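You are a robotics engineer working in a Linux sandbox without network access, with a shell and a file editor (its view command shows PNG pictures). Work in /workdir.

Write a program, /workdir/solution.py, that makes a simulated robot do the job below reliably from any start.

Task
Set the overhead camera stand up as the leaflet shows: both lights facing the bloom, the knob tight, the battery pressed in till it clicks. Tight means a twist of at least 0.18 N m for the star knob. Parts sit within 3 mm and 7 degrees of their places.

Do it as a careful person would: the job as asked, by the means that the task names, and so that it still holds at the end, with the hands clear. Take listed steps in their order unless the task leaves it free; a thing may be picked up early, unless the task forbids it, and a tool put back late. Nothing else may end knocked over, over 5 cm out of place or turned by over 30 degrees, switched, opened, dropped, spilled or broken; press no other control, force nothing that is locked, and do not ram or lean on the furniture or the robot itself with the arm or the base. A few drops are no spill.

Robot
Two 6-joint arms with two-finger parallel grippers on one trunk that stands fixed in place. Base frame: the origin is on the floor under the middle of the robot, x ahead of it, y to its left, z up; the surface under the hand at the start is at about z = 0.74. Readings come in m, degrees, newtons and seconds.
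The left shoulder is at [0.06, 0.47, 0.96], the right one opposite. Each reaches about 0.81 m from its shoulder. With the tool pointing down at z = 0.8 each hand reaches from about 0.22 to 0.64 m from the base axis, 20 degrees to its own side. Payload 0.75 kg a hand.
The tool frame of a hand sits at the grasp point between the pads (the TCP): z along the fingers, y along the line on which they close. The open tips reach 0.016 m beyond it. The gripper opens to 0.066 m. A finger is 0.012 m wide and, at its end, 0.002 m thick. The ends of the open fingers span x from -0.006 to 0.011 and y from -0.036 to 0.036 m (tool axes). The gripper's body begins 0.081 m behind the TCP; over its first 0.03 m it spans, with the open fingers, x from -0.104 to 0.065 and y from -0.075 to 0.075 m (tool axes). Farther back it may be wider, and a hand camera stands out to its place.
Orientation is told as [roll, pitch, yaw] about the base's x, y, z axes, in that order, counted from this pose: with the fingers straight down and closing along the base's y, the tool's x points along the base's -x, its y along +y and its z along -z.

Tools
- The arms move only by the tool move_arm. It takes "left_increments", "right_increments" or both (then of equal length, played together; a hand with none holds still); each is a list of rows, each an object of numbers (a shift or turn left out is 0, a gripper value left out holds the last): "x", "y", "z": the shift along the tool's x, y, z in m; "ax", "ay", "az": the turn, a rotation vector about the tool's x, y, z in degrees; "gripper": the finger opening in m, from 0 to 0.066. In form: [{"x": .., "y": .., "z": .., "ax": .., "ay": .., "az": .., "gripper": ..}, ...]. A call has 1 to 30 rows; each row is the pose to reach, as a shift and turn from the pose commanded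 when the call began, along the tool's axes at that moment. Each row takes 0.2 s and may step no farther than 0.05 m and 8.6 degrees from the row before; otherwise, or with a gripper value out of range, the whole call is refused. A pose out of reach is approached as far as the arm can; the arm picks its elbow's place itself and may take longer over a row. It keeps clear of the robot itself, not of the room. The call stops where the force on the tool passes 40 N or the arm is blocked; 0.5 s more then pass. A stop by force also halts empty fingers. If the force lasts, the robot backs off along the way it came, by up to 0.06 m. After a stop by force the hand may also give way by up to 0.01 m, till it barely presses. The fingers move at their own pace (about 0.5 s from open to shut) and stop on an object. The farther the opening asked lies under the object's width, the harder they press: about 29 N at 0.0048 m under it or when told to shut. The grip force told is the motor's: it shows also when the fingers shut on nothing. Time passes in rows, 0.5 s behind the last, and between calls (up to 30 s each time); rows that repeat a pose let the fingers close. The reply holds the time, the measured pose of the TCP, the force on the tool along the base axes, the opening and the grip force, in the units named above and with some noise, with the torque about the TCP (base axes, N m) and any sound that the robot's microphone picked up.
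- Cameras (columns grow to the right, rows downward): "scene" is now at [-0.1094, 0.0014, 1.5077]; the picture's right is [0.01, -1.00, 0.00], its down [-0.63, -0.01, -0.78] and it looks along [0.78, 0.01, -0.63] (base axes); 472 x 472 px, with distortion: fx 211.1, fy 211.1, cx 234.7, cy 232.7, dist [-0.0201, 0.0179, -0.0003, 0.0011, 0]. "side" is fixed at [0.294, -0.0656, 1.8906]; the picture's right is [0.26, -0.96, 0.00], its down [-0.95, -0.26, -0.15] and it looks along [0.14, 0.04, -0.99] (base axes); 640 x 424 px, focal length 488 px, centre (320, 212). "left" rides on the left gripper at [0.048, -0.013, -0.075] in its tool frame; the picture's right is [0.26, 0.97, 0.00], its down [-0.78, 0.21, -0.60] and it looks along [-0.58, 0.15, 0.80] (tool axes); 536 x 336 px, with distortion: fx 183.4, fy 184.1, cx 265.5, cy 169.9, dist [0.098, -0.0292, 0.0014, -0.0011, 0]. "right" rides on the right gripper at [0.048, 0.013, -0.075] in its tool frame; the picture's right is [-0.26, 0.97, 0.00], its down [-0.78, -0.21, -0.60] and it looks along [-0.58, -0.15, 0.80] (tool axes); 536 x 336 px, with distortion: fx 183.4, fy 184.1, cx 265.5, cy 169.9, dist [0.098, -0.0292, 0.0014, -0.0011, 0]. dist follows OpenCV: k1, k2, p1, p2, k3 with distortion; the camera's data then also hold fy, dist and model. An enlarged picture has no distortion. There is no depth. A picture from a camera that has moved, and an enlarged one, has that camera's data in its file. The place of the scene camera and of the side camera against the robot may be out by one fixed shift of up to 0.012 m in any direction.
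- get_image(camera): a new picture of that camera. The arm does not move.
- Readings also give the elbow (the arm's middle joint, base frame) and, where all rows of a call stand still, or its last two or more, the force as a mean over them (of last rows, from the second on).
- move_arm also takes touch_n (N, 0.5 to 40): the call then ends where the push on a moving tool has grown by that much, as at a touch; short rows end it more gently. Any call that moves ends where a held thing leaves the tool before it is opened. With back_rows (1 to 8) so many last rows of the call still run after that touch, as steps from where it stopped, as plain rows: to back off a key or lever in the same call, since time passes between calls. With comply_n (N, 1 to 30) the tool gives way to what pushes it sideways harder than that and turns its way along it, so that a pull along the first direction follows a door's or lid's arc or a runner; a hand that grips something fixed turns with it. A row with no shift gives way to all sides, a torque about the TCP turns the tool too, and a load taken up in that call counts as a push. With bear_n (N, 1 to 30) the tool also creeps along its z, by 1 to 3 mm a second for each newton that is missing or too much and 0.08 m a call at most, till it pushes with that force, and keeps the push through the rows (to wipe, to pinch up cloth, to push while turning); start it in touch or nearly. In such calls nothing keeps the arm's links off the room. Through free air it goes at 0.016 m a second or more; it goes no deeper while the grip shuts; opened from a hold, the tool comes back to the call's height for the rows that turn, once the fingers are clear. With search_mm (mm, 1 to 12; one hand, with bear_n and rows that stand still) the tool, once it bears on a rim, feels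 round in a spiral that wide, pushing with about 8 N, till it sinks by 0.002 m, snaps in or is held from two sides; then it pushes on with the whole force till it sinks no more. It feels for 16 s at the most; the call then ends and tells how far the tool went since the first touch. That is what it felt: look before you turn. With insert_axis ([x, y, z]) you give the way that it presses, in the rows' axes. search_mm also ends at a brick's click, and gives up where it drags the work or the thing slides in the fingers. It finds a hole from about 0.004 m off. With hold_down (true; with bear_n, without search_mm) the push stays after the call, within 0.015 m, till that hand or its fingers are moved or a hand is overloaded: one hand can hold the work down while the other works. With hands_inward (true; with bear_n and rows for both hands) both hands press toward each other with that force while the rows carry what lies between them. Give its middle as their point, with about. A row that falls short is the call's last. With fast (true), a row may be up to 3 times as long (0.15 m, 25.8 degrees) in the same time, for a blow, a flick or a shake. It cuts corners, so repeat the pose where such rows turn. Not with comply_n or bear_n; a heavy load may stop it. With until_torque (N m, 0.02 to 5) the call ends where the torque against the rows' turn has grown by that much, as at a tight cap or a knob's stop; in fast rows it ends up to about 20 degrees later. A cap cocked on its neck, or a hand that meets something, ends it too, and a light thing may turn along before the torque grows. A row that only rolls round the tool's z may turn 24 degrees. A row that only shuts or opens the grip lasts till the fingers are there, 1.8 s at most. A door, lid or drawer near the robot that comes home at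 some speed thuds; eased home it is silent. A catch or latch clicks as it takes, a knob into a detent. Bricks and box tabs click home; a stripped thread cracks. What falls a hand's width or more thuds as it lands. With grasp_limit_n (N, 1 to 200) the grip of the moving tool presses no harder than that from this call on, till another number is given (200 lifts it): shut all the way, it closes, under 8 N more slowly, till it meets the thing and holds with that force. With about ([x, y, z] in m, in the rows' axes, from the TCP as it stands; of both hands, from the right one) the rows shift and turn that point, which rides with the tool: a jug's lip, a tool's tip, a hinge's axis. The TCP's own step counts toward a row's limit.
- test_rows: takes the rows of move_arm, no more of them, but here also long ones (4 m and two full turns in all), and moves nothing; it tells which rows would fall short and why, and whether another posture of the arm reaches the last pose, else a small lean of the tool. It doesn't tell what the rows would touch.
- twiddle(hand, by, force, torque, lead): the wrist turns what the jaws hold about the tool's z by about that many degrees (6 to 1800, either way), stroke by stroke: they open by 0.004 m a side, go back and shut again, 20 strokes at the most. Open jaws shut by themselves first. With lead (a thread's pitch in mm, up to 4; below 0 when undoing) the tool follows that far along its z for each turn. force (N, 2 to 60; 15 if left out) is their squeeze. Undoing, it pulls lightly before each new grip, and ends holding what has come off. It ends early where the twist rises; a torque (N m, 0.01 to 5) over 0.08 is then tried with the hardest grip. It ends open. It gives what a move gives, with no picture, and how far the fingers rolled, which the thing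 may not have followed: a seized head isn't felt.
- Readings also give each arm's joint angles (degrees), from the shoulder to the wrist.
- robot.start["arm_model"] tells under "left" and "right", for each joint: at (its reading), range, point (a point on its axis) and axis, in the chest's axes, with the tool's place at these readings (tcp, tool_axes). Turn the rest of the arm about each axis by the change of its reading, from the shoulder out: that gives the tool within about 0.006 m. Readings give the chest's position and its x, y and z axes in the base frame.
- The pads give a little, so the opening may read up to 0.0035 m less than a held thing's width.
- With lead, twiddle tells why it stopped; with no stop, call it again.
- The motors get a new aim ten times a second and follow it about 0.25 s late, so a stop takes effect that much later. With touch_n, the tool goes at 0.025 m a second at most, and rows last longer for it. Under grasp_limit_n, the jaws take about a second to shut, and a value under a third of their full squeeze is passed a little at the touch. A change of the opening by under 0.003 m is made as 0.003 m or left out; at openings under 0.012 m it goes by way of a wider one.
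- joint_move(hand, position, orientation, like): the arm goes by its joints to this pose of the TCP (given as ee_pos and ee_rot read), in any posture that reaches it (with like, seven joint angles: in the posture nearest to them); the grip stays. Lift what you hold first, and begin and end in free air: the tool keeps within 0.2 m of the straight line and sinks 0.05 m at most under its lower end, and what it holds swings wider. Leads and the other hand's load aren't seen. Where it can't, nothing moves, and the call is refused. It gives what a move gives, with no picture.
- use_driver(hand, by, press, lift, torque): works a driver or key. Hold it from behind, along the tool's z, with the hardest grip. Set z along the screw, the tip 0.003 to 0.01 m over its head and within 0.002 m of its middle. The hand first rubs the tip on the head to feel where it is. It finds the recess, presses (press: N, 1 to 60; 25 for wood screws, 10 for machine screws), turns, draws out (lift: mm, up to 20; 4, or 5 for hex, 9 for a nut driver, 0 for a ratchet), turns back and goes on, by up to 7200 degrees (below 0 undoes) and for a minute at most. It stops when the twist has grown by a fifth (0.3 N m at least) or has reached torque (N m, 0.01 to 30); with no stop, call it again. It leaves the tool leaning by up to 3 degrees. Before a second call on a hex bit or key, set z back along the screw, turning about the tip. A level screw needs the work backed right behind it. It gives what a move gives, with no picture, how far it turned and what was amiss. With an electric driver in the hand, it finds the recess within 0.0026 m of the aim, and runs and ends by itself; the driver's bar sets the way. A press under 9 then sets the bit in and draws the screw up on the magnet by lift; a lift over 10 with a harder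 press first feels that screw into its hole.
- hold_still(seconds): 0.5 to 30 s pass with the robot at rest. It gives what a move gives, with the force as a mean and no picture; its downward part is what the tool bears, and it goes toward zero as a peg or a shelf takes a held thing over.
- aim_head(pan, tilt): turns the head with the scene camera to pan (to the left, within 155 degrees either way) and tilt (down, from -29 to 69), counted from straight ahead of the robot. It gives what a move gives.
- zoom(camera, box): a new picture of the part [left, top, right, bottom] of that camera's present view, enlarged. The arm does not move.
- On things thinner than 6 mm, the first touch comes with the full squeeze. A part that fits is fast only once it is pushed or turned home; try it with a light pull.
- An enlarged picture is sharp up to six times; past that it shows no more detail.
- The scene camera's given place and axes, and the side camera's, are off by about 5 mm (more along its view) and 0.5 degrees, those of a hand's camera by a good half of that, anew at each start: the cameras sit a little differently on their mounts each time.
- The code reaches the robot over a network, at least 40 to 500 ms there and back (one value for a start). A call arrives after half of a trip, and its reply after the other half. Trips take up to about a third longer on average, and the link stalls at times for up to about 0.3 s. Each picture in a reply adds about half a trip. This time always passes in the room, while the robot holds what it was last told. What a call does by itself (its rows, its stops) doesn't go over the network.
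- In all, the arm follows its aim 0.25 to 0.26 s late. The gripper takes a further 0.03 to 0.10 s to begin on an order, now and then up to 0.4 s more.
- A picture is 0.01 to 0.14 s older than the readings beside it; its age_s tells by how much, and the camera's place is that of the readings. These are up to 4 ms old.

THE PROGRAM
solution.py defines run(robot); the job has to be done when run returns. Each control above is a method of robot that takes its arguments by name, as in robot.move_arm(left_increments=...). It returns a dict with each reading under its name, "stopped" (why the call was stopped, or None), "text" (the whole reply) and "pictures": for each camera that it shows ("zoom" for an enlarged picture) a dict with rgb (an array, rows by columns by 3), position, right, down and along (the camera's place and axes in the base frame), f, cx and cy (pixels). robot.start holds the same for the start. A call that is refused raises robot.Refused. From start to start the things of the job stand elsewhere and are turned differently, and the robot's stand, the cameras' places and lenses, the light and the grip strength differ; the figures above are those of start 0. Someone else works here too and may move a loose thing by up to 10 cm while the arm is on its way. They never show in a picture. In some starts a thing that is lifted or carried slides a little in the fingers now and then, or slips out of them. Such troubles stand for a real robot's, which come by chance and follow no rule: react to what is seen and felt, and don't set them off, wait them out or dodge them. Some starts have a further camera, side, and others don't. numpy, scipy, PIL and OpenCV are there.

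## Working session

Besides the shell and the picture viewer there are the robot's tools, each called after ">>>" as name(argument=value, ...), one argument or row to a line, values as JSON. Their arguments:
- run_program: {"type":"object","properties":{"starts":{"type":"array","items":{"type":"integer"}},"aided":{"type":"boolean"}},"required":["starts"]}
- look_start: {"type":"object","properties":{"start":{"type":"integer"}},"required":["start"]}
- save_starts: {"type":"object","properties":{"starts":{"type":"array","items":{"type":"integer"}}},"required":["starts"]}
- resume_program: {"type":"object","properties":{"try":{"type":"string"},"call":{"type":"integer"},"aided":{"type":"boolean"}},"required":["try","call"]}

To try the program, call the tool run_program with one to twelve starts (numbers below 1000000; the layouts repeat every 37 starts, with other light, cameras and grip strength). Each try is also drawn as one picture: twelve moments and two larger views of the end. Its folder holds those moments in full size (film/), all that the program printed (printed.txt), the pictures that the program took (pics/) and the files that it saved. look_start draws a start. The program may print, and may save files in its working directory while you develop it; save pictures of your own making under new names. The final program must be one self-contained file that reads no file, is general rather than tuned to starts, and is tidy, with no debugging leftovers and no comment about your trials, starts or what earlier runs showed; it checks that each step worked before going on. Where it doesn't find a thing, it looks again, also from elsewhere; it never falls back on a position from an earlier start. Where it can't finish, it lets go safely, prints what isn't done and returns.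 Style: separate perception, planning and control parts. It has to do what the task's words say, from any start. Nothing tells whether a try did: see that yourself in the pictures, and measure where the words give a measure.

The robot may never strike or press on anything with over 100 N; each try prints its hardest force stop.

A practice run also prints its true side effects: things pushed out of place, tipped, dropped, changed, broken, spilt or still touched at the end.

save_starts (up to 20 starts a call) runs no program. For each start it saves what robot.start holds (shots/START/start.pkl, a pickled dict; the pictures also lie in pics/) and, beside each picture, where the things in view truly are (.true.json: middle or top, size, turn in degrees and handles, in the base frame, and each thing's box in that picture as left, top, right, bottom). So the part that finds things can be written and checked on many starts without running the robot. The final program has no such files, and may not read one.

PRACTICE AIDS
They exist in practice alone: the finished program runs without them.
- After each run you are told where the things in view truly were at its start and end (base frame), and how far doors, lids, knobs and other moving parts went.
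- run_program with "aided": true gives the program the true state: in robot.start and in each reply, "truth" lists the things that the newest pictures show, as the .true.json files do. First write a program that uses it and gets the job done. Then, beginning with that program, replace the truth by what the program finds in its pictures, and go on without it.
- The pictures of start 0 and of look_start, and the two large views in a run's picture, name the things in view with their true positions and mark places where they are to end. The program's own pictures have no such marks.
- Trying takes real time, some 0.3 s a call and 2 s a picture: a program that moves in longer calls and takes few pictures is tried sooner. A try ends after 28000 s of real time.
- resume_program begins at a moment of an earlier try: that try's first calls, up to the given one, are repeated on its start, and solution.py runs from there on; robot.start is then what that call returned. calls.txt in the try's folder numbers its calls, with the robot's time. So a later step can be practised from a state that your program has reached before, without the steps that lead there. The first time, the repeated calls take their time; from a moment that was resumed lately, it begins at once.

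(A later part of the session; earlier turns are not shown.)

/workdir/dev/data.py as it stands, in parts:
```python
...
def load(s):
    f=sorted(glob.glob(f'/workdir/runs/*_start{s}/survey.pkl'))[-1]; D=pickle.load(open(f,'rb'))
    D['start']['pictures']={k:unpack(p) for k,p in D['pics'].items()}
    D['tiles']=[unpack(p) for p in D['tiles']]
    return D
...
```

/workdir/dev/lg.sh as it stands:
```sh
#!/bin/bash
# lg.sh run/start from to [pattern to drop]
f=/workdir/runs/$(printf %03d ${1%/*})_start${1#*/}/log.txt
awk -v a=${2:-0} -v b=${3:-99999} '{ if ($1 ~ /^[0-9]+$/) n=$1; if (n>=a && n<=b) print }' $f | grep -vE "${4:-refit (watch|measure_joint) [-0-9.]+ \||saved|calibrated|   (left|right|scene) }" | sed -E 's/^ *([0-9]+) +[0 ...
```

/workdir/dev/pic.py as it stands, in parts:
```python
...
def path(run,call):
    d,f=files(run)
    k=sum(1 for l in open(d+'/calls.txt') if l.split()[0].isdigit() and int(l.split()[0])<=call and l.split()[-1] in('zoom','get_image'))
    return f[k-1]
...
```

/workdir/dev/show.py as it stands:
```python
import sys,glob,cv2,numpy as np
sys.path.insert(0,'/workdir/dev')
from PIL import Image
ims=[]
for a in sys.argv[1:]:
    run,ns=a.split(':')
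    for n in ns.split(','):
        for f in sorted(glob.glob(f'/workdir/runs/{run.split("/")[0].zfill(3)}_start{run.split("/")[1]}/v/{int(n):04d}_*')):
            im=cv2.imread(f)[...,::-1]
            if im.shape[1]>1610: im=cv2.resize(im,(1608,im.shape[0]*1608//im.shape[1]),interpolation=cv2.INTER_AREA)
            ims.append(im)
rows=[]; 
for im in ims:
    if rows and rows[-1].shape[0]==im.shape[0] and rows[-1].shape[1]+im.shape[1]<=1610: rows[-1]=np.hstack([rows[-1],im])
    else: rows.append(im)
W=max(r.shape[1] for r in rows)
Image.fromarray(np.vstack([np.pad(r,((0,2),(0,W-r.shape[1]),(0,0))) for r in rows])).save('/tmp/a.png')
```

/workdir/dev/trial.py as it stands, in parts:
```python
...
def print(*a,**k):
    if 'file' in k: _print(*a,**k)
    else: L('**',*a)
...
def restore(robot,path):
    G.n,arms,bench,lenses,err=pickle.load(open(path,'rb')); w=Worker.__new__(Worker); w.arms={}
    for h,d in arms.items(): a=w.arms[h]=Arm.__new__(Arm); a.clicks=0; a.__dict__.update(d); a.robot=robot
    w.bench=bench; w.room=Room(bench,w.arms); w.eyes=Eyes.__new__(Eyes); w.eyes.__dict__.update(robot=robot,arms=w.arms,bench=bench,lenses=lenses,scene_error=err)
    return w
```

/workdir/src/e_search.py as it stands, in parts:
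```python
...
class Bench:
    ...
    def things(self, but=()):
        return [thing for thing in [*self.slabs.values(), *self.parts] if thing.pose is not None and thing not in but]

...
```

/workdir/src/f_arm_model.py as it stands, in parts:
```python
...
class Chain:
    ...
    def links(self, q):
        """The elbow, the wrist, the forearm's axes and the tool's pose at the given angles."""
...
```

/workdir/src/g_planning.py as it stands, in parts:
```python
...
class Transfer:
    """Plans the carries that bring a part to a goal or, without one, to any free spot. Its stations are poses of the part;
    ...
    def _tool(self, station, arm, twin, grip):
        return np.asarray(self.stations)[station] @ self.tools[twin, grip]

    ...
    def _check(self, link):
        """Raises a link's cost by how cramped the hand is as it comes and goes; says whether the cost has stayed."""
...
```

```bash
cd /workdir && python3 dev/show.py 29/2:319,341 29/5:317,414 29/22:303,448; dev/lg.sh 29/2 311 341 'saved'; python3 - <<'E'
import json,glob
f=sorted(glob.glob('/workdir/shots/2/pics/*.true.json'))[0]
for t in json.load(open(f)) if isinstance(json.load(open(f)),list) else json.load(open(f)).values():
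    if 'bloom' in str(t): print(t)
E
```

```text
311 refit measure_joint 1.02 | bloom s0.87 n190 d[0.7 0.3 -0.5 0.6 -1.3 0.] | plinth s0.97 n229 d[0.4 0.1 0.0 -0.1 -0.1 -0.] [err [-4.0 0.7 1.4] tilt 1/1]
311 joint bloom [-0.4 1.0 4.9] [0.8 -0.9 0.] entry 13 gap 44.1 [err [-4.0 0.7 1.4] tilt 1/1]
319 stalk turned 13
319 refit measure_joint 1.22 | bloom s0.81 n213 d[2.2 -1.0 0.4 -9.4 -5.5 -0.1] | plinth s0.94 n247 d[0.2 -0.3 0.1 0.0 -0.0 0.] [err [-2.5 -1.3 1.5] tilt 11/0]
319 joint bloom [5.0 -4.4 1.3] [-9.7 -5.1 -0.] entry 13 gap 0.0 [err [-2.5 -1.3 1.5] tilt 11/0]
319 ** Setback: the bloom is not in its place.
334 survey front 0.218 wall -0.64 base [358.2 37.] -22 [] 0s
334 == step bloom
341 refit measure_joint 1.16 | bloom s0.75 n236 d[-0.8 -0.5 -0.3 1.5 1.2 -0.1] | plinth s0.96 n304 d[-0.8 -0.2 -0.1 0.1 0.1 0.] [err [-3.3 -1.8 1.2] tilt 9/0]
341 joint bloom [4.4 -4.4 1.] [-8.3 -4.0 -0.] entry 13 gap 0.0 [err [-3.3 -1.8 1.2] tilt 9/0]
341 ** inspect bloom False
[{'name': 'camera stand base', 'centre': [0.484, 0.099, 0.762], 'size': [0.25, 0.19, 0.045], 'yaw': 172.0, 'tilt': 0, 'foot_top_z': [0.74, 0.785], 'box': [162, 48, 284, 194]}, {'name': 'turntable plinth', 'centre': [0.303, 0.358, 0.768], 'size': [0.056, 0.056, 0.02], 'yaw': -89.0, 'tilt': 0, 'foot_top_z': [0.758, 0.778], 'box': [362, 71, 407, 111]}, {'name': 'sample bloom', 'centre': [0.302, 0.443, 0.769], 'size': [0.046, 0.046, 0.048], 'yaw': -89.0, 'tilt': 0, 'foot_top_z': [0.745, 0.793], 'box': [412, 93, 452, 123]}, {'name': 'mini panel light', 'centre': [0.368, -0.44, 0.748], 'size': [0.016, 0.046, 0.094], 'yaw': -42.0, 'tilt': 90, 'foot_top_z': [0.74, 0.756]}, {'name': 'mini panel light', 'centre': [0.475, -0.31, 0.791], 'size': [0.016, 0.046, 0.094], 'yaw': -90.0, 'tilt': 0, 'foot_top_z': [0.744, 0.838]},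 {'name': 'square column', 'centre': [0.482, 0.395, 0.845], 'size': [0.02, 0.02, 0.175], 'yaw': -89.0, 'tilt': 0, 'foot_top_z': [0.758, 0.933], 'box': [352, 200, 385, 244]}, {'name': 'boom arm', 'centre': [0.398, 0.514, 0.772], 'size': [0.048, 0.205, 0.028], 'yaw': -89.0, 'tilt': 0, 'foot_top_z': [0.758, 0.786], 'box': [380, 109, 471, 188]}, {'name': 'counterweight', 'centre': [0.37, 0.324, 0.768], 'size': [0.037, 0.037, 0.02], 'yaw': -166.0, 'tilt': 0, 'foot_top_z': [0.758, 0.778], 'box': [331, 112, 356, 135]}, {'name': 'cube camera', 'centre': [0.34, -0.195, 0.767], 'size': [0.052, 0.036, 0.046], 'yaw': -90.0, 'tilt': 0, 'foot_top_z': [0.743, 0.79], 'box': [-12, -4, 7, 6]}, {'name': 'microphone', 'centre': [0.409, -0.419, 0.751], 'size': [0.021, 0.021, 0.06], 'yaw': 33.0, 'tilt': 91, 'foot_top_z': [0.735, 0.766]}, {'name': 'star knob', 'centre': [0.466, 0.334, 0.771], 'size': [0.032, 0.032, 0.027], 'yaw': 149.0, 'tilt': 0, 'foot_top_z': [0.758, 0.785]}, {'name': 'camera battery', 'centre': [0.298, -0.169, 0.765], 'size': [0.028, 0.014, 0.031], 'yaw': -109.0, 'tilt': 90, 'foot_top_z': [0.758, 0.772]}, {'name': 'camera gear board', 'centre': [0.405, -0.25, 0.753], 'size': [0.23, 0.26, 0.026], 'yaw': -90.0, 'tilt': 0, 'foot_top_z': [0.74, 0.766], 'box': [-22, -8, 80, 129]}, {'name': 'stand parts board', 'centre': [0.402, 0.434, 0.764], 'size': [0.24, 0.28, 0.048], 'yaw': -89.0, 'tilt': 0, 'foot_top_z': [0.74, 0.788], 'box': [298, 51, 489, 192]}]
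```

View /tmp/a.png

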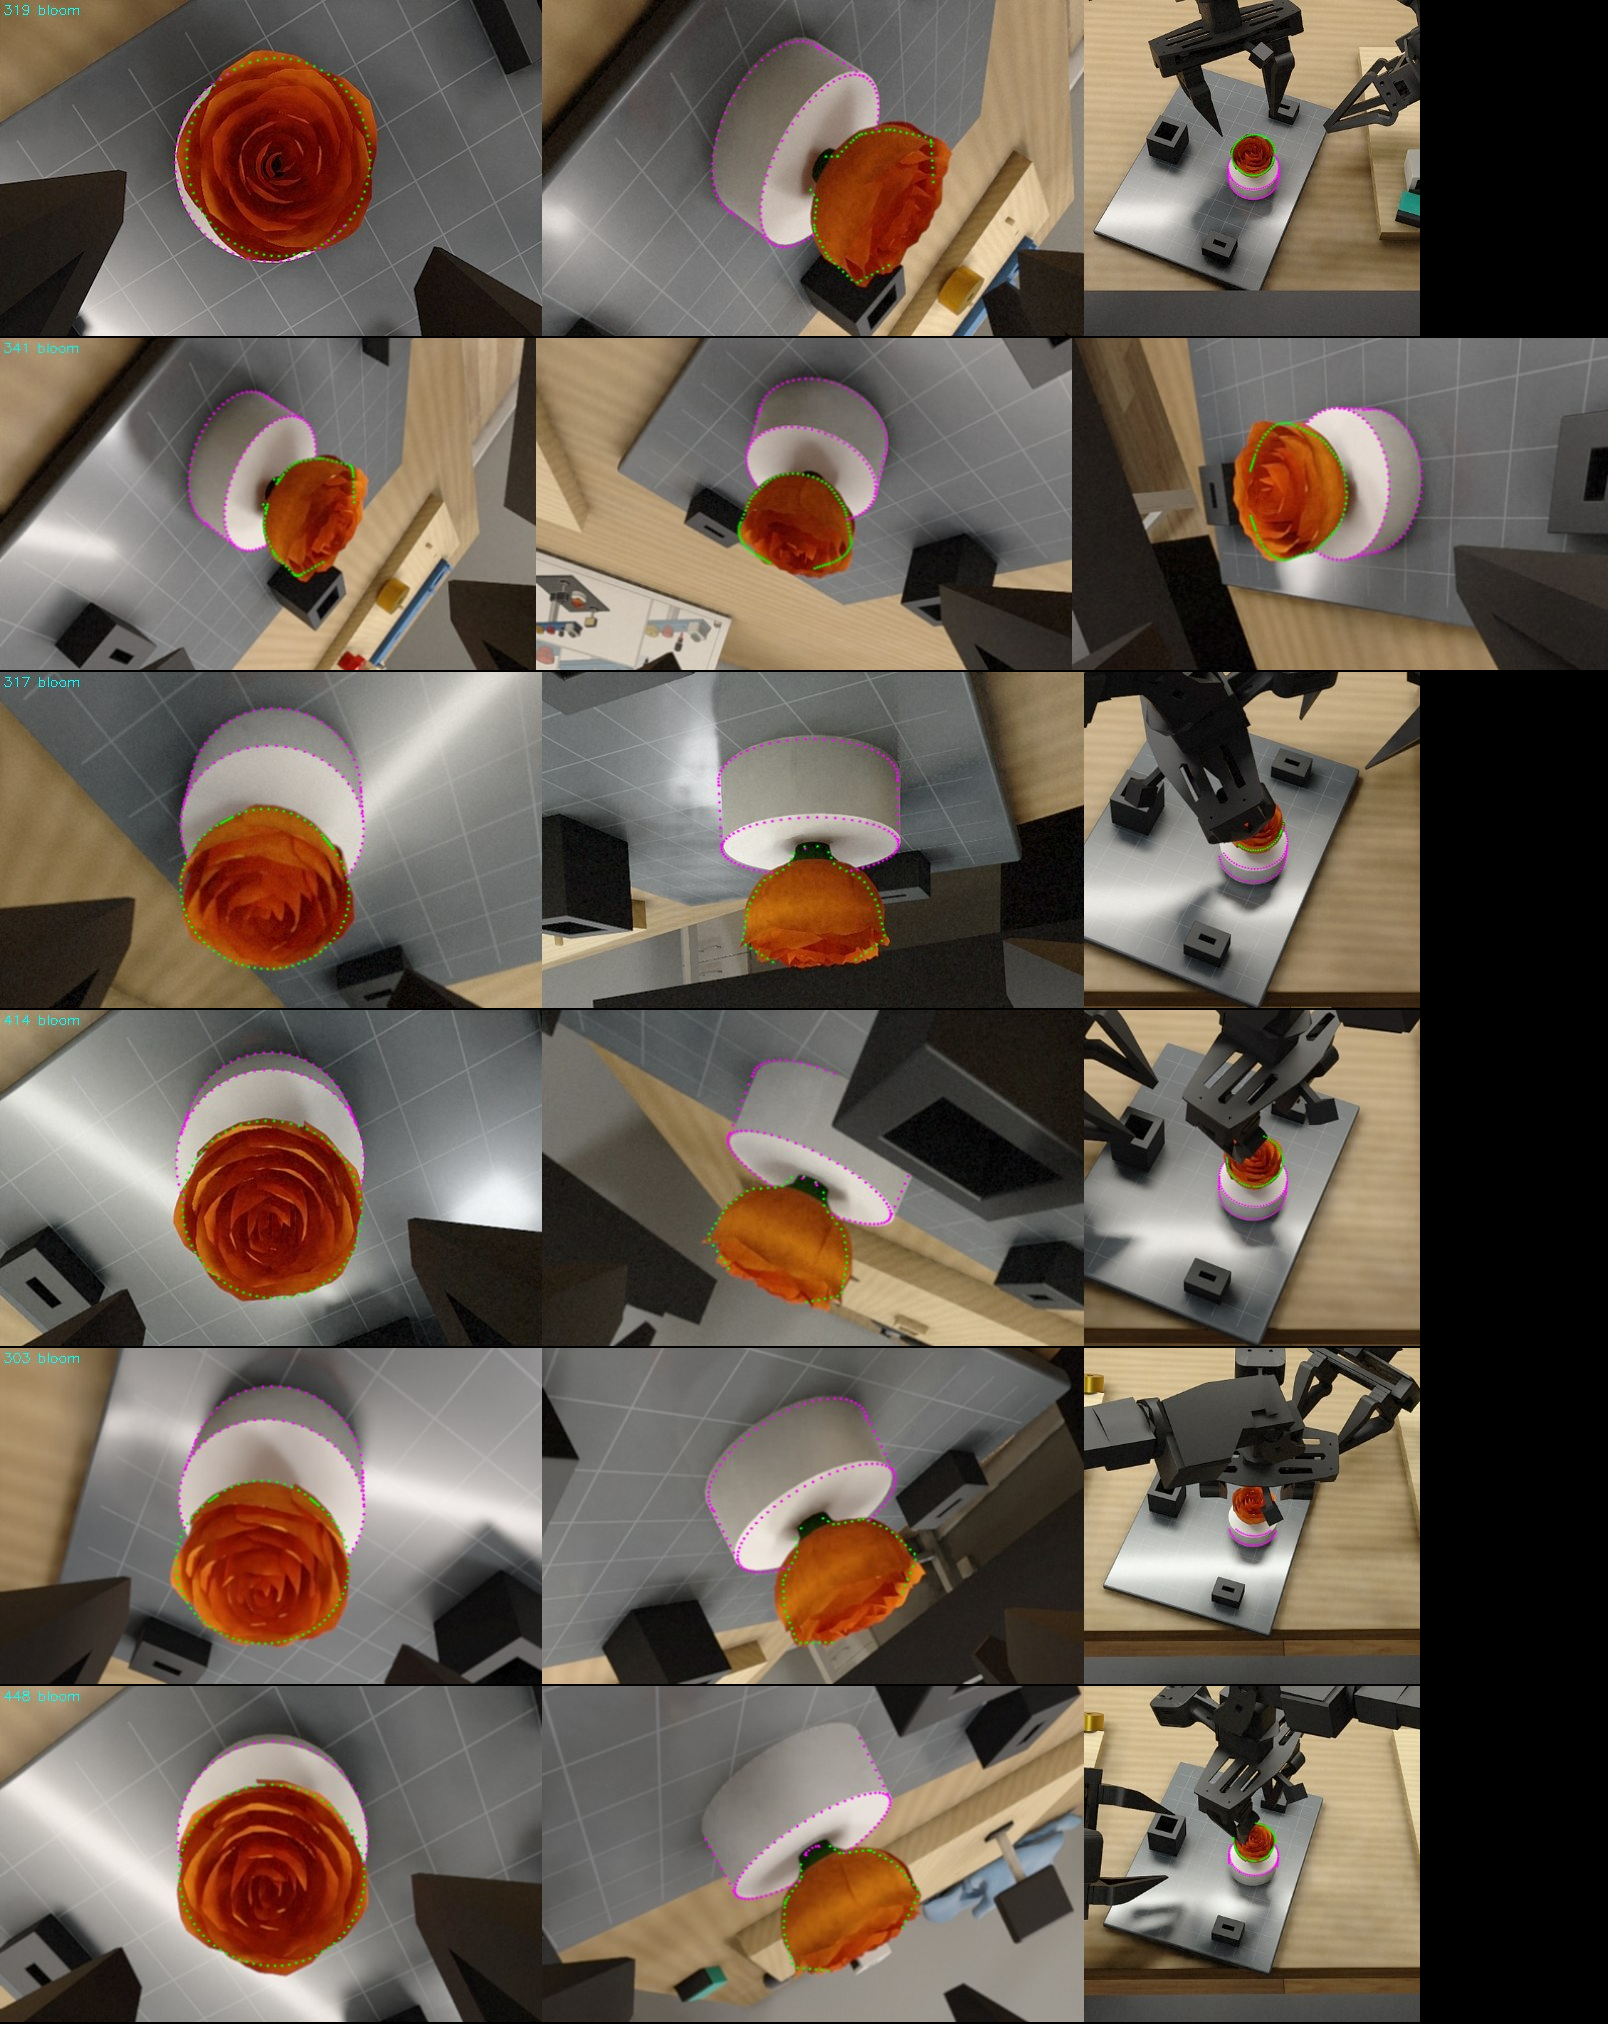

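```bash
cd /workdir && cat src/e_search.py | sed -n 1,260p
```

```text
# ======================================================================================================================
# Perception: finding the table, the slabs on it and the loose parts
# ======================================================================================================================

class Overhead:
    """A layer of a view as seen from straight above, on a grid that can be turned about its middle."""

    CELL, HALF, MIDDLE = 4 * MM, 230, np.array([0.45, 0.0])

    def __init__(self, view, layer, z=TABLE):
        cells = np.stack(np.meshgrid(*[np.arange(2 * self.HALF + 1)] * 2, indexing='ij'), -1)
        pixels = view.project(np.dstack([self.places(cells), np.full(cells.shape[:2], z)]))
        self.grid = cv2.remap(cv2.GaussianBlur(layer, (0, 0), 1.5), pixels.astype(np.float32), None, cv2.INTER_LINEAR,
                              borderMode=cv2.BORDER_REPLICATE)

    def places(self, cells, turn=0.0):
        return self.MIDDLE + (np.asarray(cells) - self.HALF) * self.CELL @ rz(turn)[:2, :2].T

    def cells(self, places):
        return np.clip(np.round((places[..., :2] - self.MIDDLE) / self.CELL).astype(int) + self.HALF, 0, 2 * self.HALF)

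    def turned(self, turn):
        matrix = cv2.getRotationMatrix2D((self.HALF, self.HALF), -turn / DEG, 1)
        return cv2.warpAffine(self.grid, matrix, self.grid.shape, borderMode=cv2.BORDER_REPLICATE)

    def rises(self, turn, axis):
        """Where the layer steps up (1) or down (-1) along an axis of the turned grid."""
        grid = self.turned(turn)
        return np.clip((np.roll(grid, -1, axis) - np.roll(grid, 1, axis)) / 0.2, -1, 1)

    def rectangles(self, size, count):
        """The poses of the rectangles of that size whose outlines stand out best."""
        length, width = np.round(np.array(size) / self.CELL / 2).astype(int)
        found = []
        for turn in np.arange(0, 180, 2) * DEG:
            ends, sides = cv2.blur(self.rises(turn, 0), (2 * width + 1, 1)), cv2.blur(self.rises(turn, 1), (1, 2 * length + 1))
            score = np.roll(ends, length, 0) - np.roll(ends, -length, 0) + np.roll(sides, width, 1) - np.roll(sides, -width, 1)
            for _ in range(2):
                cell = np.unravel_index(score.argmax(), score.shape)
                found.append((score[cell], frame(rz(turn), [*self.places(cell, turn), TABLE])))
                cv2.circle(score, (int(cell[1]), int(cell[0])), int(width), 0, -1)
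        poses = []
        for _, pose in sorted(found, key=lambda entry: -entry[0]):
            if all(norm(offset(pose, other)[:3]) > 0.02 or abs(wrap(heading(pose) - heading(other), np.pi)) > 0.3 for other in poses):
                poses.append(pose)
                if len(poses) == count:
                    break
        return poses


def disc(radius):
    return cv2.getStructuringElement(cv2.MORPH_ELLIPSE, (2 * int(radius) + 1,) * 2)


def bulk(layer, radius):
    """Those areas of a layer that are wider than any loose part."""
    small = cv2.resize(layer, None, fx=8 / radius, fy=8 / radius, interpolation=cv2.INTER_AREA)
    small = cv2.morphologyEx(cv2.morphologyEx(small, cv2.MORPH_CLOSE, disc(3)), cv2.MORPH_OPEN, disc(8))
    return cv2.resize(cv2.dilate(small, disc(3)), layer.shape[::-1])


class Bench:
    """What is known of the table and of all that stands on it."""

    def __init__(self):
        self.slabs = {name: Thing(name) for name in SLABS}
        self.parts = [Thing(name) for name, _, _ in LEAFLET]
        self.steps = [Step(name, self[parent], place) for name, parent, place in LEAFLET]
        self.front = self.wall = self.leaflet = self.bare = None

    def __getitem__(self, name):
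        return self.slabs.get(name) or next(part for part in self.parts if part.name == name)

    def things(self, but=()):
        return [thing for thing in [*self.slabs.values(), *self.parts] if thing.pose is not None and thing not in but]

    def bodies(self, but=()):
        return [(thing.shape, thing.pose) for thing in self.things(but)]

    def loose(self, but=()):
        """The parts whose places are known and that are not fitted yet."""
        return [part for part in self.parts if part.pose is not None and not part.parent and part not in but]

    def neighbours(self, part, pose, within):
        """The loose parts that are within a distance of a part at a pose, the nearest first."""
        gaps = {other: clearance([(other.shape, other.pose)], [(part.shape, pose)]) for other in self.loose([part])}
        return sorted((other for other in gaps if gaps[other] < within), key=gaps.get)

    def burdens(self, part):
        """The loose parts that would be raised or toppled if a part were lifted."""
        def gap(other, lift):
            return clearance([(other.shape, other.pose)], [(part.shape, moved(part.pose, lift * EZ))])

        return [other for other in self.neighbours(part, part.pose, 0.02)
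                if min(gap(other, lift) for lift in (0.006, 0.012, 0.02, 0.03, 0.04)) < min(gap(other, 0), 0) - 1.5 * MM]

    def riders(self, thing):
        """All the parts that are fitted on a thing."""
        return [rider for part in self.parts if part.parent is thing for rider in [part, *self.riders(part)]]

    def shift(self, thing, pose):
        """Moves a thing together with all that is fitted on it."""
        for rider in self.riders(thing):
            rider.pose = pose @ inv(thing.pose) @ rider.pose
        thing.pose = pose

    def ground(self, points, margin=0.0):
        """The height of the table, or of the slab on it, under each point."""
        heights = np.full(points.shape[:-1], TABLE)
        for slab in self.slabs.values():
            if slab.pose is not None:
                top = slab.shape.solids[0].corners.max(0) + (margin, margin, 0)
                local = (points[..., :2] - slab.pose[:2, 3]) @ slab.pose[:2, :2]
                heights[(np.abs(local[..., 0]) < top[0]) & (np.abs(local[..., 1]) < top[1])] = TABLE + top[2]
        return heights

    def heights(self, shape, poses):
        """How far a shape is above the ground at each of the poses."""
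        points = apply_all(poses, shape.outline)
        return (points[..., 2] - self.ground(points, -2 * MM)).min(1)

    def inside(self, points):
        """How far the points lie from the table's front edge and from the wall."""
        return np.minimum(points[..., 0] - self.front, points[..., 1] - self.wall)

    def holders(self, name):
        return [self.slabs[board].pose @ place for board, place in HOLDERS.get(name, ()) if self.slabs[board].pose is not None]

    def clutter(self, but):
        """Points on the table, in plan, that nothing should be put on: parts, rims, holes, cloths."""
        points = [apply(thing.pose, thing.shape.edge_points if thing.name in BOARDS else thing.shape.cloud) for thing in self.things(but)]
        points += [pose[None, :3, 3] for name in HOLDERS for pose in self.holders(name)]
        covered = self.bare.places(np.argwhere(cv2.morphologyEx((self.bare.grid < 0.5).astype(np.uint8), cv2.MORPH_OPEN, disc(6))))
        return np.vstack([np.vstack(points)[:, :2], covered[self.ground(covered) == TABLE][::3]])

    def foreign(self, view):
        """Which pixels show something off the table, or the leaflet."""
        pixels = np.stack(np.meshgrid(*(np.arange(0, n, 8) for n in view.size)), -1) + 3.5
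        points = view.on_level(pixels, TABLE)
        off = (self.inside(points) < 0.004) | (points[..., 1] > 0.66) | (points[..., 0] > 0.95)
        off = np.kron(off, np.ones((8, 8), bool))[:view.size[1], :view.size[0]]
        return off | view.silhouette([(self.leaflet, np.eye(4))] if self.leaflet else [])


def find_table(view, bench):
    """Finds the table's front edge, the wall at its right, the bare wood and the leaflet."""
    palette = view.palette
    bench.bare = Overhead(view, palette['wood'])
    places = bench.bare.places(np.stack(np.indices(bench.bare.grid.shape), -1))
    x, y = places[:, 0, 0], places[0, :, 1]
    rises = Overhead(view, palette['wood'] * (palette.tones[..., 2] + 1.5)).rises(0, 0)[:, np.abs(y) < 0.45]
    rises = np.percentile(rises, (30, 45, 60), axis=1).mean(0) * (x > 0.1) * (x < 0.34)
    bench.front = x[rises >= 0.7 * rises.max()][-1]
    wooden = cv2.blur(bench.bare.grid, (3, 3))[(x > bench.front + 0.05) & (x < 0.95)] > 0.5
    bench.wall = np.median(y[wooden.argmax(1)])
    paper = (Overhead(view, palette['white']).grid > 0.5) & (bench.inside(places) > 0.03) & (y < 0.6)
    paper = (paper & (bench.ground(np.dstack([places, paper]), 0.02) == TABLE)).astype(np.uint8)
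    paper = cv2.morphologyEx(cv2.morphologyEx(paper, cv2.MORPH_OPEN, disc(1)), cv2.MORPH_CLOSE, disc(2))
    outlines = cv2.findContours(paper, cv2.RETR_EXTERNAL, cv2.CHAIN_APPROX_SIMPLE)[0]
    sheet = places[cv2.morphologyEx(cv2.drawContours(paper, outlines, -1, 1, -1), cv2.MORPH_OPEN, disc(12)) > 0]
    if len(sheet):
        foot = cv2.convexHull((sheet[sheet[:, 0] < sheet[:, 0].min() + 0.15] / MM).astype(np.float32))
        bench.leaflet = Shape(30).prism(cv2.approxPolyDP(foot, 5, True)[:, 0], TABLE / MM + np.array([0, 270]), 'white').finish(100)


def flat(pose):
    return frame(rz(heading(pose)), [*pose[:2, 3], TABLE])


ON_TABLE = spread((15 * MM, 15 * MM, 0.3 * MM), (0.4 * DEG, 0.4 * DEG, 6 * DEG))


def find_slabs(view, bench):
    """Finds the base, which is greyer than all around it, and the two boards, which are lighter; says if it found all."""
    palette = view.palette
    view = copy.copy(view)
    view.doubt = 0
    taken = []
    for name in SLABS:
        shape = KINDS[name].shape
        top = shape.solids[0].corners.max(0)
        layer = 0.4 * palette['plate'] if name == 'base' else palette.tones[..., 2] * palette['wood']
        poses = [pose for pose in Overhead(view, layer, TABLE + top[2]).rectangles(2 * top[:2], 6) if 0.2 < pose[0, 3] < 0.7]
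        for pose in poses:
            for half_turn in (0, np.pi):
                fit, = fit_edges([view], [Fit(shape, pose @ frame(rz(half_turn)), ON_TABLE)], widths=(5, 2.5, 1.5))
                taken.append((fit.support, name, flat(fit.pose)))
    found = {}
    for support, name, pose in sorted(taken, key=lambda entry: -entry[0]):
        if name not in found and support > 0.35 and all(norm(pose[:2, 3] - other[:2, 3]) > 0.17 for other in found.values()):
            found[name] = pose
    for name, pose in found.items():
        if bench[name].pose is None or not bench[name].kind.same(pose, bench[name].pose, 2.5 * MM, 1 * DEG):
            bench.shift(bench[name], pose)
    return len(found) == len(SLABS)


class Evidence:
    """How well poses of one shape agree with the colours in some views; what other things explain counts for nothing."""

    PIXEL = 1.2 * MM
    FAINT = ('steel', 'mirror')

    def __init__(self, views, thing, near, bench, others=(), covers=()):
        self.shape, self.views, self.bench, self.layers = thing.shape, views, bench, []
        self.bare = [~hidden_by(covers, view.eye, apply(thing.pose if covers else np.eye(4), thing.shape.skin)) for view in views]
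        self.colours, self.index = np.unique(thing.shape.skin_colours, return_inverse=True)
        for view in views:
            pixel = norm(near - view.eye) / view.f
            known = view.silhouette(others) | bench.foreign(view)
            layers = [np.where(known, -0.1, self._layer(view, colour, pixel)).astype(np.float32) for colour in self.colours]
            size = tuple(np.maximum(view.size * min(pixel / self.PIXEL, 1), 8).astype(int).tolist())
            layers = [cv2.resize(layer, size, interpolation=cv2.INTER_AREA) for layer in layers]
            self.layers.append(np.pad(layers, ((0, 0), (1, 1), (1, 1)), constant_values=-0.1))

    def _layer(self, view, colour, pixel):
        palette, base = view.palette, self.bench['base']
        layer = palette['steel' if colour in self.FAINT else colour]
        if colour == 'led':
            dots = ramp(cv2.morphologyEx(palette.tones[..., 1], cv2.MORPH_BLACKHAT, disc(3.5 * MM / pixel)), 0.1, 0.2)
            layer = cv2.morphologyEx((layer * dots).astype(np.float32), cv2.MORPH_CLOSE, disc(3.5 * MM / pixel))
            return 2 * cv2.dilate(layer, disc(1.5 * MM / pixel)) - 1
        if colour in ('blue', 'brass'):
            layer = layer * (1 - 0.8 * bulk(layer, 0.036 / pixel))
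        if colour in self.FAINT + ('white', 'dark'):
            plate = view.silhouette([(base.shape, base.pose)])
            if plate.any():
                contrast = palette.tones[..., 2] - np.median(palette.tones[..., 2][plate])
                layer = layer * np.where(plate, ramp(-contrast if colour == 'dark' else contrast, 0.25, 0.55), 1)
        return {'steel': 2 * layer - 0.6, 'mirror': 0.5 * layer - 0.05}.get(colour, 2 * layer - 1)

    def scores(self, poses, stride=1):
        """About 1 where the whole shape lies on its own colours, and about -1 where none of it does."""
        shape, total = self.shape, 0
        normals, index = shape.skin_normals[::stride], self.index[::stride]
        points = apply_all(poses, shape.skin[::stride])
        below = np.maximum(TABLE + BOARD_HEIGHT - 2 * MM - points[..., 2:], 0)
        for view, layers, bare in zip(self.views, self.layers, self.bare):
            sight = view.eye - apply_all(poses, shape.middle[None])
            towards = unit((sight @ poses[:, :3, :3])[:, 0])
            weights = np.maximum(towards @ normals.T, 0) * shape.exposure[(towards @ SIGHT_LINES.T).argmax(1), ::stride]
            weights *= bare[::stride]
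            low = (below[..., 0] > 0) & (weights > 0)
            weights[low] *= self.bench.ground((points + below * sight / sight[..., 2:])[low]) < TABLE + BOARD_HEIGHT
            size = np.array(layers.shape[:0:-1]) - 2
            pixels = np.clip((view.project(points) + 0.5) * (size / view.size) + 1, 0, size + 1).astype(int)
            total = total + (weights * layers[index, pixels[..., 1], pixels[..., 0]]).sum(1)
        return total * 4 / len(index) / len(self.views)

    def merit(self, fit):
        """How well both the colours and the edges bear out a fit; above 0 for a likely one."""
        shown = np.sqrt(min(fit.count / len(self.views) / max(0.4 * len(self.shape.edge_points), 50), 1))
        return self.scores(fit.pose[None])[0] + fit.support * shown - 0.4

    def peaks(self, count):
        """The pixels of the first view around which the shape's colours are thickest, and the shape's point for them."""
        shares = np.bincount(self.index) * np.where(np.isin(self.colours, self.FAINT), 1e-3, 1)
        layer = cv2.GaussianBlur(np.maximum(self.layers[0][shares > 0.25 * shares.max()].max(0), 0), (0, 0), 5)
```

```bash
cd /workdir && dev/lg.sh 29/22 1133 1255 'saved|refit (watch|measure_joint) [-0-9.]+ \||rock'; cat dev/ed.py
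```

```text
1133 joint counterweight [-0.5 0.9 0.1] [-0.1 0.0 0.] entry 16 gap 0.0 [err [-1.9 1.2 1.4] tilt 1/1]
1133 == step camera
1142 find camera 1.18 s0.90 moved [-0.8 0.8 0.3] 1.2s [err [-4.2 0.4 0.2] tilt 0/0]
1142 plan camera right cost 3.0 last True w52 tip [0.0 0.0 24.] tilts 0>1 open 66,66 to [371.4 -39.7 901.1] st 2 chk 2 0.0s
1144 refit watch -0.84 FAIL REGAIN | camera s0.02 n83 d[-39.2 17.4 4.7 -0.1 -8.2 8.2] [err [69.8 36.4 0.2] tilt 0/0]
1144 ** Setback: the camera is not where it was.
1157 survey front 0.250 wall -0.74 base [383.8 -5.5] -18 [] came1.4 1s
1157 == step camera
1167 find microphone 0.75 s0.69 moved [-0.4 0.7 -1.] 0.7s [err [-4.4 1.2 -0.5] tilt 92/91]
1167 find camera 1.25 s0.90 moved [-0.9 0.4 -0.7] 0.8s [err [-4.0 0.9 -0.1] tilt 0/0]
1167 plan camera right cost 3.5 last True w36 tip [0.0 0.0 24.] tilts 0>1 open 50,50 to [371.4 -39.7 901.1] st 2 chk 14 0.1s
1176 hold camera gap 35.5/36 [2.1 -0.9 0.5 0.1 -0.4 -0.1]
1179 refit measure_load 1.03 | camera s0.88 n384 d[0.6 1.2 0.2 -0.2 0.4 0.2] [err [-4.0 0.9 0.3] tilt 1/0]
1179 plan camera held right cost 3.0 last True w36 tip [1.3 -0.4 23.8] tilts 1>1 open 0,49 to [371.4 -39.7 901.1] st 2 chk 2 0.0s
1187 joint camera [1.9 0.3 37.] [-0.2 0.9 -0.] entry 14 gap 35.5 [err [-2.6 0.3 1.4] tilt 1/2]
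1191 joint camera [-0.6 -0.7 16.9] [-0.2 0.1 -0.1] entry 14 gap 35.5 [err [-2.0 0.1 1.9] tilt 1/2]
1219 joint camera [-0.0 -0.7 3.4] [-3.4 1.7 0.1] entry 14 gap 35.5 [err [-2.3 -0.0 1.6] tilt 3/3]
1226 joint camera [0.4 0.5 0.1] [0.7 -0.3 0.4] entry 14 gap 0.0 [err [-1.7 0.3 0.6] tilt 2/0]
1226 == step battery
1233 find battery 1.41 s0.89 moved [-7.3 -2.5 -2.] 0.9s [err [-3.0 1.4 -1.2] tilt 89/90]
1233 plan battery NONE 1677 31.7s
1233 plan battery NONE 1677 31.8s
1233 ** blockers of battery []
1233 ** Setback: there is no way to grip the battery.
1246 survey front 0.250 wall -0.74 base [383.8 -5.5] -18 [] 0s
1246 == step battery
1252 find battery 1.44 s0.90 moved [-0.0 -0.3 0.2] 1.0s [err [-3.0 1.1 -1.1] tilt 89/90]
1252 plan battery NONE 1678 33.9s
1252 plan battery NONE 1678 32.5s
1252 ** blockers of battery []
1252 ** Setback: there is no way to grip the battery.
def sub(path,old,new,end=None):
    path='/workdir/'+path; s=open(path).read()
    assert s.count(old)==1,(path,s.count(old),old)
    i=s.index(old); j=i+len(old) if end is None else (len(s) if end=='' else s.index(end,i))
    open(path,'w').write(s[:i]+new+s[j:])
```

```bash
cd /workdir && sed -n 1,290p src/g_planning.py
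```

```text
# ======================================================================================================================
# Planning: free space, routes and lookouts
# ======================================================================================================================

def block(xs, ys, zs):
    return Shape(400).lofted([(z, xs, ys) for z in zs]).finish(10), np.eye(4)


TABLE_TOP = block((150, 1200), (-1000, 1000), (600, TABLE / MM))
PLATFORM = block((-400, 188), (-620, 620), (775, 835))
PEDESTAL = Shape(30).cylinder(200, (830, 1050), 'dark').finish(40)
WALL = block((-400, 1200), (-200, 10), (600, 1600))[0]
LOOK_TURNS = np.array([swing(EZ, way) @ rz(roll) for way in directions(240) if way[2] < -0.15 for roll in np.arange(12) * np.pi / 6])
TRAVEL = np.array([0.5, 0.5, 0.4, 0.2, 0.25, 0.15])     # about how many metres a radian of each joint moves the hand


class Room:
    """Finds where an arm can be and how it gets there without touching anything."""

    MARGIN = 25 * MM

    def __init__(self, bench, arms):
        self.bench, self.arms, self.random = bench, arms, np.random.default_rng(0)

    def fixtures(self):
        fixtures = [TABLE_TOP, PLATFORM] + [(PEDESTAL, frame(p=arm.chain.shoulder * (1, 1, 0))) for arm in self.arms.values()]
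        if self.bench.wall is not None:
            fixtures.append((WALL, frame(p=self.bench.wall * EY)))
        return fixtures + ([(self.bench.leaflet, np.eye(4))] if self.bench.leaflet else [])

    def obstacles(self, arm, but=()):
        other = self.arms[other_hand(arm.hand)]
        return self.fixtures() + self.bench.bodies([arm.load, *but]) + other.chain.bodies(other.q, other.gap)

    def route(self, arm, goal):
        """The corners of a path in joint space to the goal, or None. Near its ends it may pass as close to things as they do."""
        obstacles = self.obstacles(arm)
        gap = functools.partial(self._gap, arm, obstacles)
        ends = [(arm.chain.tool(q), gap(q)) for q in (arm.q, goal)]

        def free(a, b):
            count = int(np.abs(b - a) @ TRAVEL / 0.03) + 2
            for i in self.random.permutation(count):
                q = a + (b - a) * (i + 1) / count
                needs = [room - 3 * MM + 0.12 * norm(offset(pose, arm.chain.tool(q)) * (1, 1, 1, 0.1, 0.1, 0.1)) for pose, room in ends]
                if not arm.chain.allows(q, 8 * DEG) or gap(q) < min(self.MARGIN, *needs):
                    return False
            return True

        nodes, known = np.array([arm.q, goal]), {}
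        for extra in self._waypoints(arm, goal):
            nodes = np.vstack([nodes, *(q for q in extra if q is not None and free(q, q))])
            while True:
                lengths = norm((nodes[:, None] - nodes) * TRAVEL, axis=2) + 0.05
                for leg, passable in known.items():
                    lengths[leg] = lengths[leg[::-1]] = lengths[leg] * passable
                following = dijkstra(lengths, indices=1, return_predecessors=True)[1]
                if following[0] < 0:
                    break
                path = [0]
                while path[-1] != 1:
                    leg = tuple(sorted((path[-1], following[path[-1]])))
                    if leg not in known:
                        known[leg] = free(*nodes[list(leg)])
                    if not known[leg]:
                        break
                    path.append(following[path[-1]])
                else:
                    return nodes[path[1:]]
        return None

    @staticmethod
    def _gap(arm, obstacles, q):
        return clearance(arm.bodies(q, max(arm.gap, arm.opening)), obstacles)

    def _waypoints(self, arm, goal):
        """Ever wilder sets of joint angles for a route to go by."""
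        yield []
        chain, lift = arm.chain, np.eye(6)[1] * DEG
        ends = [chain.tool(q) for q in (arm.q, goal)]
        yield ([arm.rest] + [q - raised * lift for q in (arm.q, goal) for raised in (7, 15, 28, 45)]
               + [chain.solve(pose) for end in ends for pose in (backed(end, 0.04), backed(end, 0.09), moved(end, 0.07 * EZ))])
        for scatter in (8, 15, 30):
            blends = arm.q + np.clip(self.random.uniform(-0.4, 1.4, (14, 1)), 0, 1) * (goal - arm.q)
            yield blends - self.random.uniform(0, 50, (14, 1)) * lift + self.random.normal(0, scatter * DEG, (14, 6))

    def lookout(self, arm, points, distance, taste, keep_off=(), but=()):
        """A route to where the hand's camera sees the points, or None. Taste rates joint angles and sight lines."""
        middle = points.mean(0)
        poses = frames(LOOK_TURNS, middle - LOOK_TURNS @ (0.008, 0, distance))
        angles, eyes = arm.chain.solve_all(poses), (poses @ arm.chain.mount)[:, :3, 3]
        costs = np.nan_to_num(arm.chain.strain(angles) + taste(angles, unit(eyes - middle)), nan=np.inf, posinf=np.inf)
        obstacles, screens = self.obstacles(arm) + list(keep_off), self.obstacles(arm, but)[1:]
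        for _ in range(3):
            best = (np.inf, None)
            for i in np.argsort(costs):
                if costs[i] >= best[0]:
                    break
                if self._gap(arm, obstacles, angles[i]) > 20 * MM:
                    best = min(best, (costs[i] + 3 * hidden_by(screens, eyes[i], points).mean(), i), key=lambda entry: entry[0])
                else:
                    costs[i] = np.inf
            if best[1] is None:
                break
            route = self.route(arm, angles[best[1]])
            if route is not None:
                return route
            costs[norm((angles - angles[best[1]]) * TRAVEL, axis=1) < 0.2] = np.inf
        return None


# ======================================================================================================================
# Planning: how to grip a part, and where to put it down and grip it anew if one grip will not do
# ======================================================================================================================

APPROACH, LIFT = 50 * MM, 25 * MM
NOWHERE = np.zeros((0, 3))
ABOUT_HAND = hand_with(0.03).corners


@dataclass
class Grip:
    tool: np.ndarray            # in the part's frame
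    width: float
    cost: float = 0.0


@functools.cache
def grips_of(kind):
    """All the grips that the pinches of a kind of part allow."""
    grips = []
    for pinch in kind.pinches:
        first = EY if pinch.axis[2] else -EZ
        for turn, depth, across in itertools.product(np.arange(48) * np.pi / 24, pinch.depths, (pinch.axis, -pinch.axis)):
            along = rot(turn * pinch.axis) @ first
            pad = FINGERTIP * (not kind.screwed, 1, 1) - depth * MM * EZ
            tool = frame(np.stack([np.cross(across, along), across, along], 1), np.array(pinch.point) * MM) @ frame(p=-pad)
            if clearance([(hand_with((pinch.width + 3) * MM), tool)], [(kind.shape, np.eye(4))]) > 0.3 * MM:
                grips.append(Grip(tool, pinch.width * MM, pinch.cost + 0.5 * (depth < pinch.depths[0])))
    return grips


@dataclass
class Move:
    """One carry of a part: the arm and its grip, and the part's pose and the fingers' opening at either end."""
    arm: 'Arm'
    grip: Grip
    start: np.ndarray
    opening: float
    end: np.ndarray
    end_opening: float
    last: bool
    cost: float


class Transfer:
    """Plans the carries that bring a part to a goal or, without one, to any free spot. Its stations are poses of the part;
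    a link joins a station to an arm and a grip. Links are checked for room only when a plan would use them."""

    CARRY = 3.0

    def __init__(self, room, part, goal=None, keep_off=NOWHERE, ignore=(), shun=()):
        self.room, self.part, self.kind, self.goal, self.keep_off = room, part, part.kind, goal, keep_off
        self.arms, self.twins, self.grips = list(room.arms.values()), part.kind.twins(24), list(grips_of(part.kind))
        self.obstacles = room.fixtures() + room.bench.bodies([part, *ignore])
        self.holder = next((arm for arm in self.arms if arm.load is part), None)
        if self.holder:
            self.grips.append(Grip(inv(self.holder.held), self.holder.gap))
        self.tools = self.twins[:, None] @ np.array([grip.tool for grip in self.grips])
        self.stations, self.links, self.costs, self.openings = [], np.zeros((0, 4), int), np.zeros(0), {}
        self._add([part.pose if self.holder else self.kind.levelled(part.pose)])
        if self.holder:
            self.links, self.costs = np.array([[0, self.arms.index(self.holder), 0, len(self.grips) - 1]]), np.zeros(1)
            self.openings[0] = 0
        for hand, tool in shun:
            alike = np.einsum('nij,ij->n', self._tool(*self.links.T)[:, :3, 1:3], tool[:3, 1:3]) > 1.95
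            self.costs += alike * (self.links[:, 1] == HANDS.index(hand))
        if goal is not None:
            self._add([goal])

    def plan(self):
        """The first carry of the best plan, or None."""
        move = self._search(2 * self.CARRY + 1) if self.goal is not None else None
        if move is None:
            for poses in self._resting_poses():
                self._add(poses)
            move = self._search(30)
        return move

    def _tool(self, station, arm, twin, grip):
        return np.asarray(self.stations)[station] @ self.tools[twin, grip]

    def _add(self, poses):
        """Adds stations that differ only by a level shift and turn, with all their links that are within reach."""
        final = self.goal is not None and len(self.stations) == 1
        lowest = (poses[0] @ self.tools)[..., 2, :] @ np.c_[ABOUT_HAND, np.ones(len(ABOUT_HAND))].T
        usable = lowest.min(-1) > TABLE
        if final and self.kind.screwed:
            usable &= (self.tools[..., 2, 2] < -0.997) & (np.array([grip.width for grip in self.grips]) > 27 * MM)
        twins, grips = np.nonzero(usable)
        station, twin, grip = np.repeat(np.arange(len(poses)), len(twins)), np.tile(twins, len(poses)), np.tile(grips, len(poses))
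        tools = np.asarray(poses)[station] @ self.tools[twin, grip]
        costs = 0.5 * np.array([entry.cost for entry in self.grips])[grip] + 1.2 * (1 + tools[:, 2, 2])
        if self.stations and not final:
            costs += 20 * (apply(poses[0], self.kind.shape.middle)[2] - TABLE)
        for i, arm in enumerate(self.arms):
            angles = arm.chain.solve_all(tools)
            strain = arm.chain.strain(angles)
            if final and self.kind.screwed:
                strain[~((angles[:, 5] < -95 * DEG) & (angles[:, 2] > 35 * DEG))] = np.inf
            links = np.c_[station + len(self.stations), np.full(len(tools), i), twin, grip]
            self.links, self.costs = np.vstack([self.links, links[strain < 9]]), np.r_[self.costs, (costs + strain)[strain < 9]]
        self.stations += list(poses)

    def _resting_poses(self):
        """For each way of lying and each height of the ground, poses of the part at some free spots."""
        bench, shape = self.room.bench, self.kind.shape
        taken = cKDTree(np.vstack([bench.clutter([self.part]), self.keep_off[:, :2]]))
        grid = np.array(list(itertools.product(np.arange(0.24, 0.66, 0.015), np.arange(-0.6, 0.6, 0.015), [TABLE])))
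        merit = np.minimum(np.minimum(taken.query(grid[:, :2])[0], bench.inside(grid) - 0.02), shape.radius + 0.035)
        merit -= 0.04 * np.abs(np.min([norm((grid - arm.chain.shoulder)[:, :2], axis=1) for arm in self.arms], axis=0) - 0.42)
        merit -= 0.02 * norm(grid - self.part.middle, axis=1)
        spots = []
        while len(spots) < 16 and merit.max() > 0:
            spots.append(grid[merit.argmax()])
            merit[norm(grid - spots[-1], axis=1) < 0.09] = 0
        spots = np.reshape(spots, (-1, 3))
        for rest, ground in itertools.product(self.kind.rests, np.unique(bench.ground(spots))):
            lying = swing(rest, EZ)
            turns = np.arange(1 if abs(rest[2]) > 0.99 and not self.kind.folds else 12) * np.pi / 6
            rise = EZ * (ground - TABLE - ((shape.corners - shape.middle) @ lying[2]).min())
            poses = np.array([frame(rz(turn) @ lying, spot + rise) @ frame(p=-shape.middle)
                              for spot in spots[bench.ground(spots) == ground] for turn in turns])
            poses = poses[taken.query(apply_all(poses, shape.outline)[..., :2])[0].min(1) > 10 * MM]
            if len(poses):
                yield poses

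    def _search(self, limit):
        count = len(self.grips)
        station, holds = self.links[:, 0], self.links[:, 1] * count + self.links[:, 3]
        for _ in range(1500):
            remaining = np.full(len(self.stations), np.inf)
            remaining[slice(1, None) if self.goal is None else 1] = 0
            for _ in range(1 if self.goal is None or len(self.stations) == 2 else 4):
                puts, holding = self.costs + np.where(station > 0, remaining[station], np.inf), np.full(2 * count, np.inf)
                np.minimum.at(holding, holds, puts)
                picks = self.costs + holding[holds] + self.CARRY
                np.minimum.at(remaining, station, picks)
            if not remaining[0] < limit:
                return None
            chain, here = [], 0
            while remaining[here] > 0:
                pick = np.where(station == here, picks, np.inf).argmin()
                chain += [pick, np.where(holds == holds[pick], puts, np.inf).argmin()]
                here = station[chain[-1]]
            if all(self._check(link) for link in chain):
                (_, arm, twin, grip), (end, _, end_twin, _) = self.links[chain[:2]]
                return Move(self.arms[arm], self.grips[grip], self.stations[0] @ self.twins[twin], self.openings[chain[0]],
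                            self.stations[end] @ self.twins[end_twin], self.openings[chain[1]], len(chain) == 2, remaining[0])
        return None

    def _check(self, link):
        """Raises a link's cost by how cramped the hand is as it comes and goes; says whether the cost has stayed."""
        if link in self.openings:
            return True
        station, arm, _, grip = self.links[link]
        chain, tool, width = self.arms[arm].chain, self._tool(*self.links[link]), self.grips[grip].width
        part, lift = self.stations[station], self.kind.entry + LIFT
        angles = chain.solve_all(np.array([tool, backed(tool, 0.02), backed(tool, APPROACH), moved(tool, lift / 2 * EZ), moved(tool, lift * EZ)]))
        cost, self.openings[link] = np.inf, 0
        if np.ptp(angles, axis=0).max() < 50 * DEG and all(clearance(chain.bodies(q, width), self.obstacles) > 0 for q in angles[3:]):
            for spare, price in ((14 * MM, 0), (8 * MM, 0.2)):
                opening, least = min(width + spare, OPEN), Shape.NEAR
                for q in angles[:3]:
                    if least > 0:
                        least = min(least, clearance(chain.bodies(q, opening), self.obstacles + [(self.kind.shape, part)]))
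                if least > 0.3 * MM and price + ramp(least, 4 * MM, 0) < cost:
                    cost, self.openings[link] = price + ramp(least, 4 * MM, 0), opening
                if cost < 0.2:
                    break
        self.costs[link] += cost
        return cost < 0.1


# ======================================================================================================================
# Planning: sliding the base to where both arms can work on it from above
# ======================================================================================================================
```

```bash
cd /workdir && python3 dev/show.py 29/22:1246,1233; cat > /tmp/t1.py <<'E'
import sys; sys.path.insert(0,'/workdir/dev')
import os; os.chdir('/tmp')
import trial
from trial import *
import __main__
for k,v in vars(trial).items():
    if isinstance(v,type): setattr(__main__,k,v)
w=restore(None,'/workdir/runs/029_start22/s8.pkl')
b=w.bench; p=b['battery']
print(p.pose*1e3, p.middle*1e3)
for t in b.things(): print(t.name,t.middle*1e3)
T=Transfer(w.room,p,b.steps[9].target)
print(len(T.links), [(T.links[:,0]==s).sum() for s in (0,1)])
for s in (0,1):
    ok=0; idx=np.flatnonzero(T.links[:,0]==s)
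    for l in idx: T._check(l)
    good=idx[np.isfinite(T.costs[idx])]
    print(s,len(idx),len(good))
    for l in good[:400:8]:
        tool=T._tool(*T.links[l]); print('  ',T.links[l],f'{T.costs[l]:.1f}',tool[:3,2].round(2)*100,T.grips[T.links[l][3]].width)
E
python3 /tmp/t1.py 2>&1 | head -90
```

```text
(no output)
```

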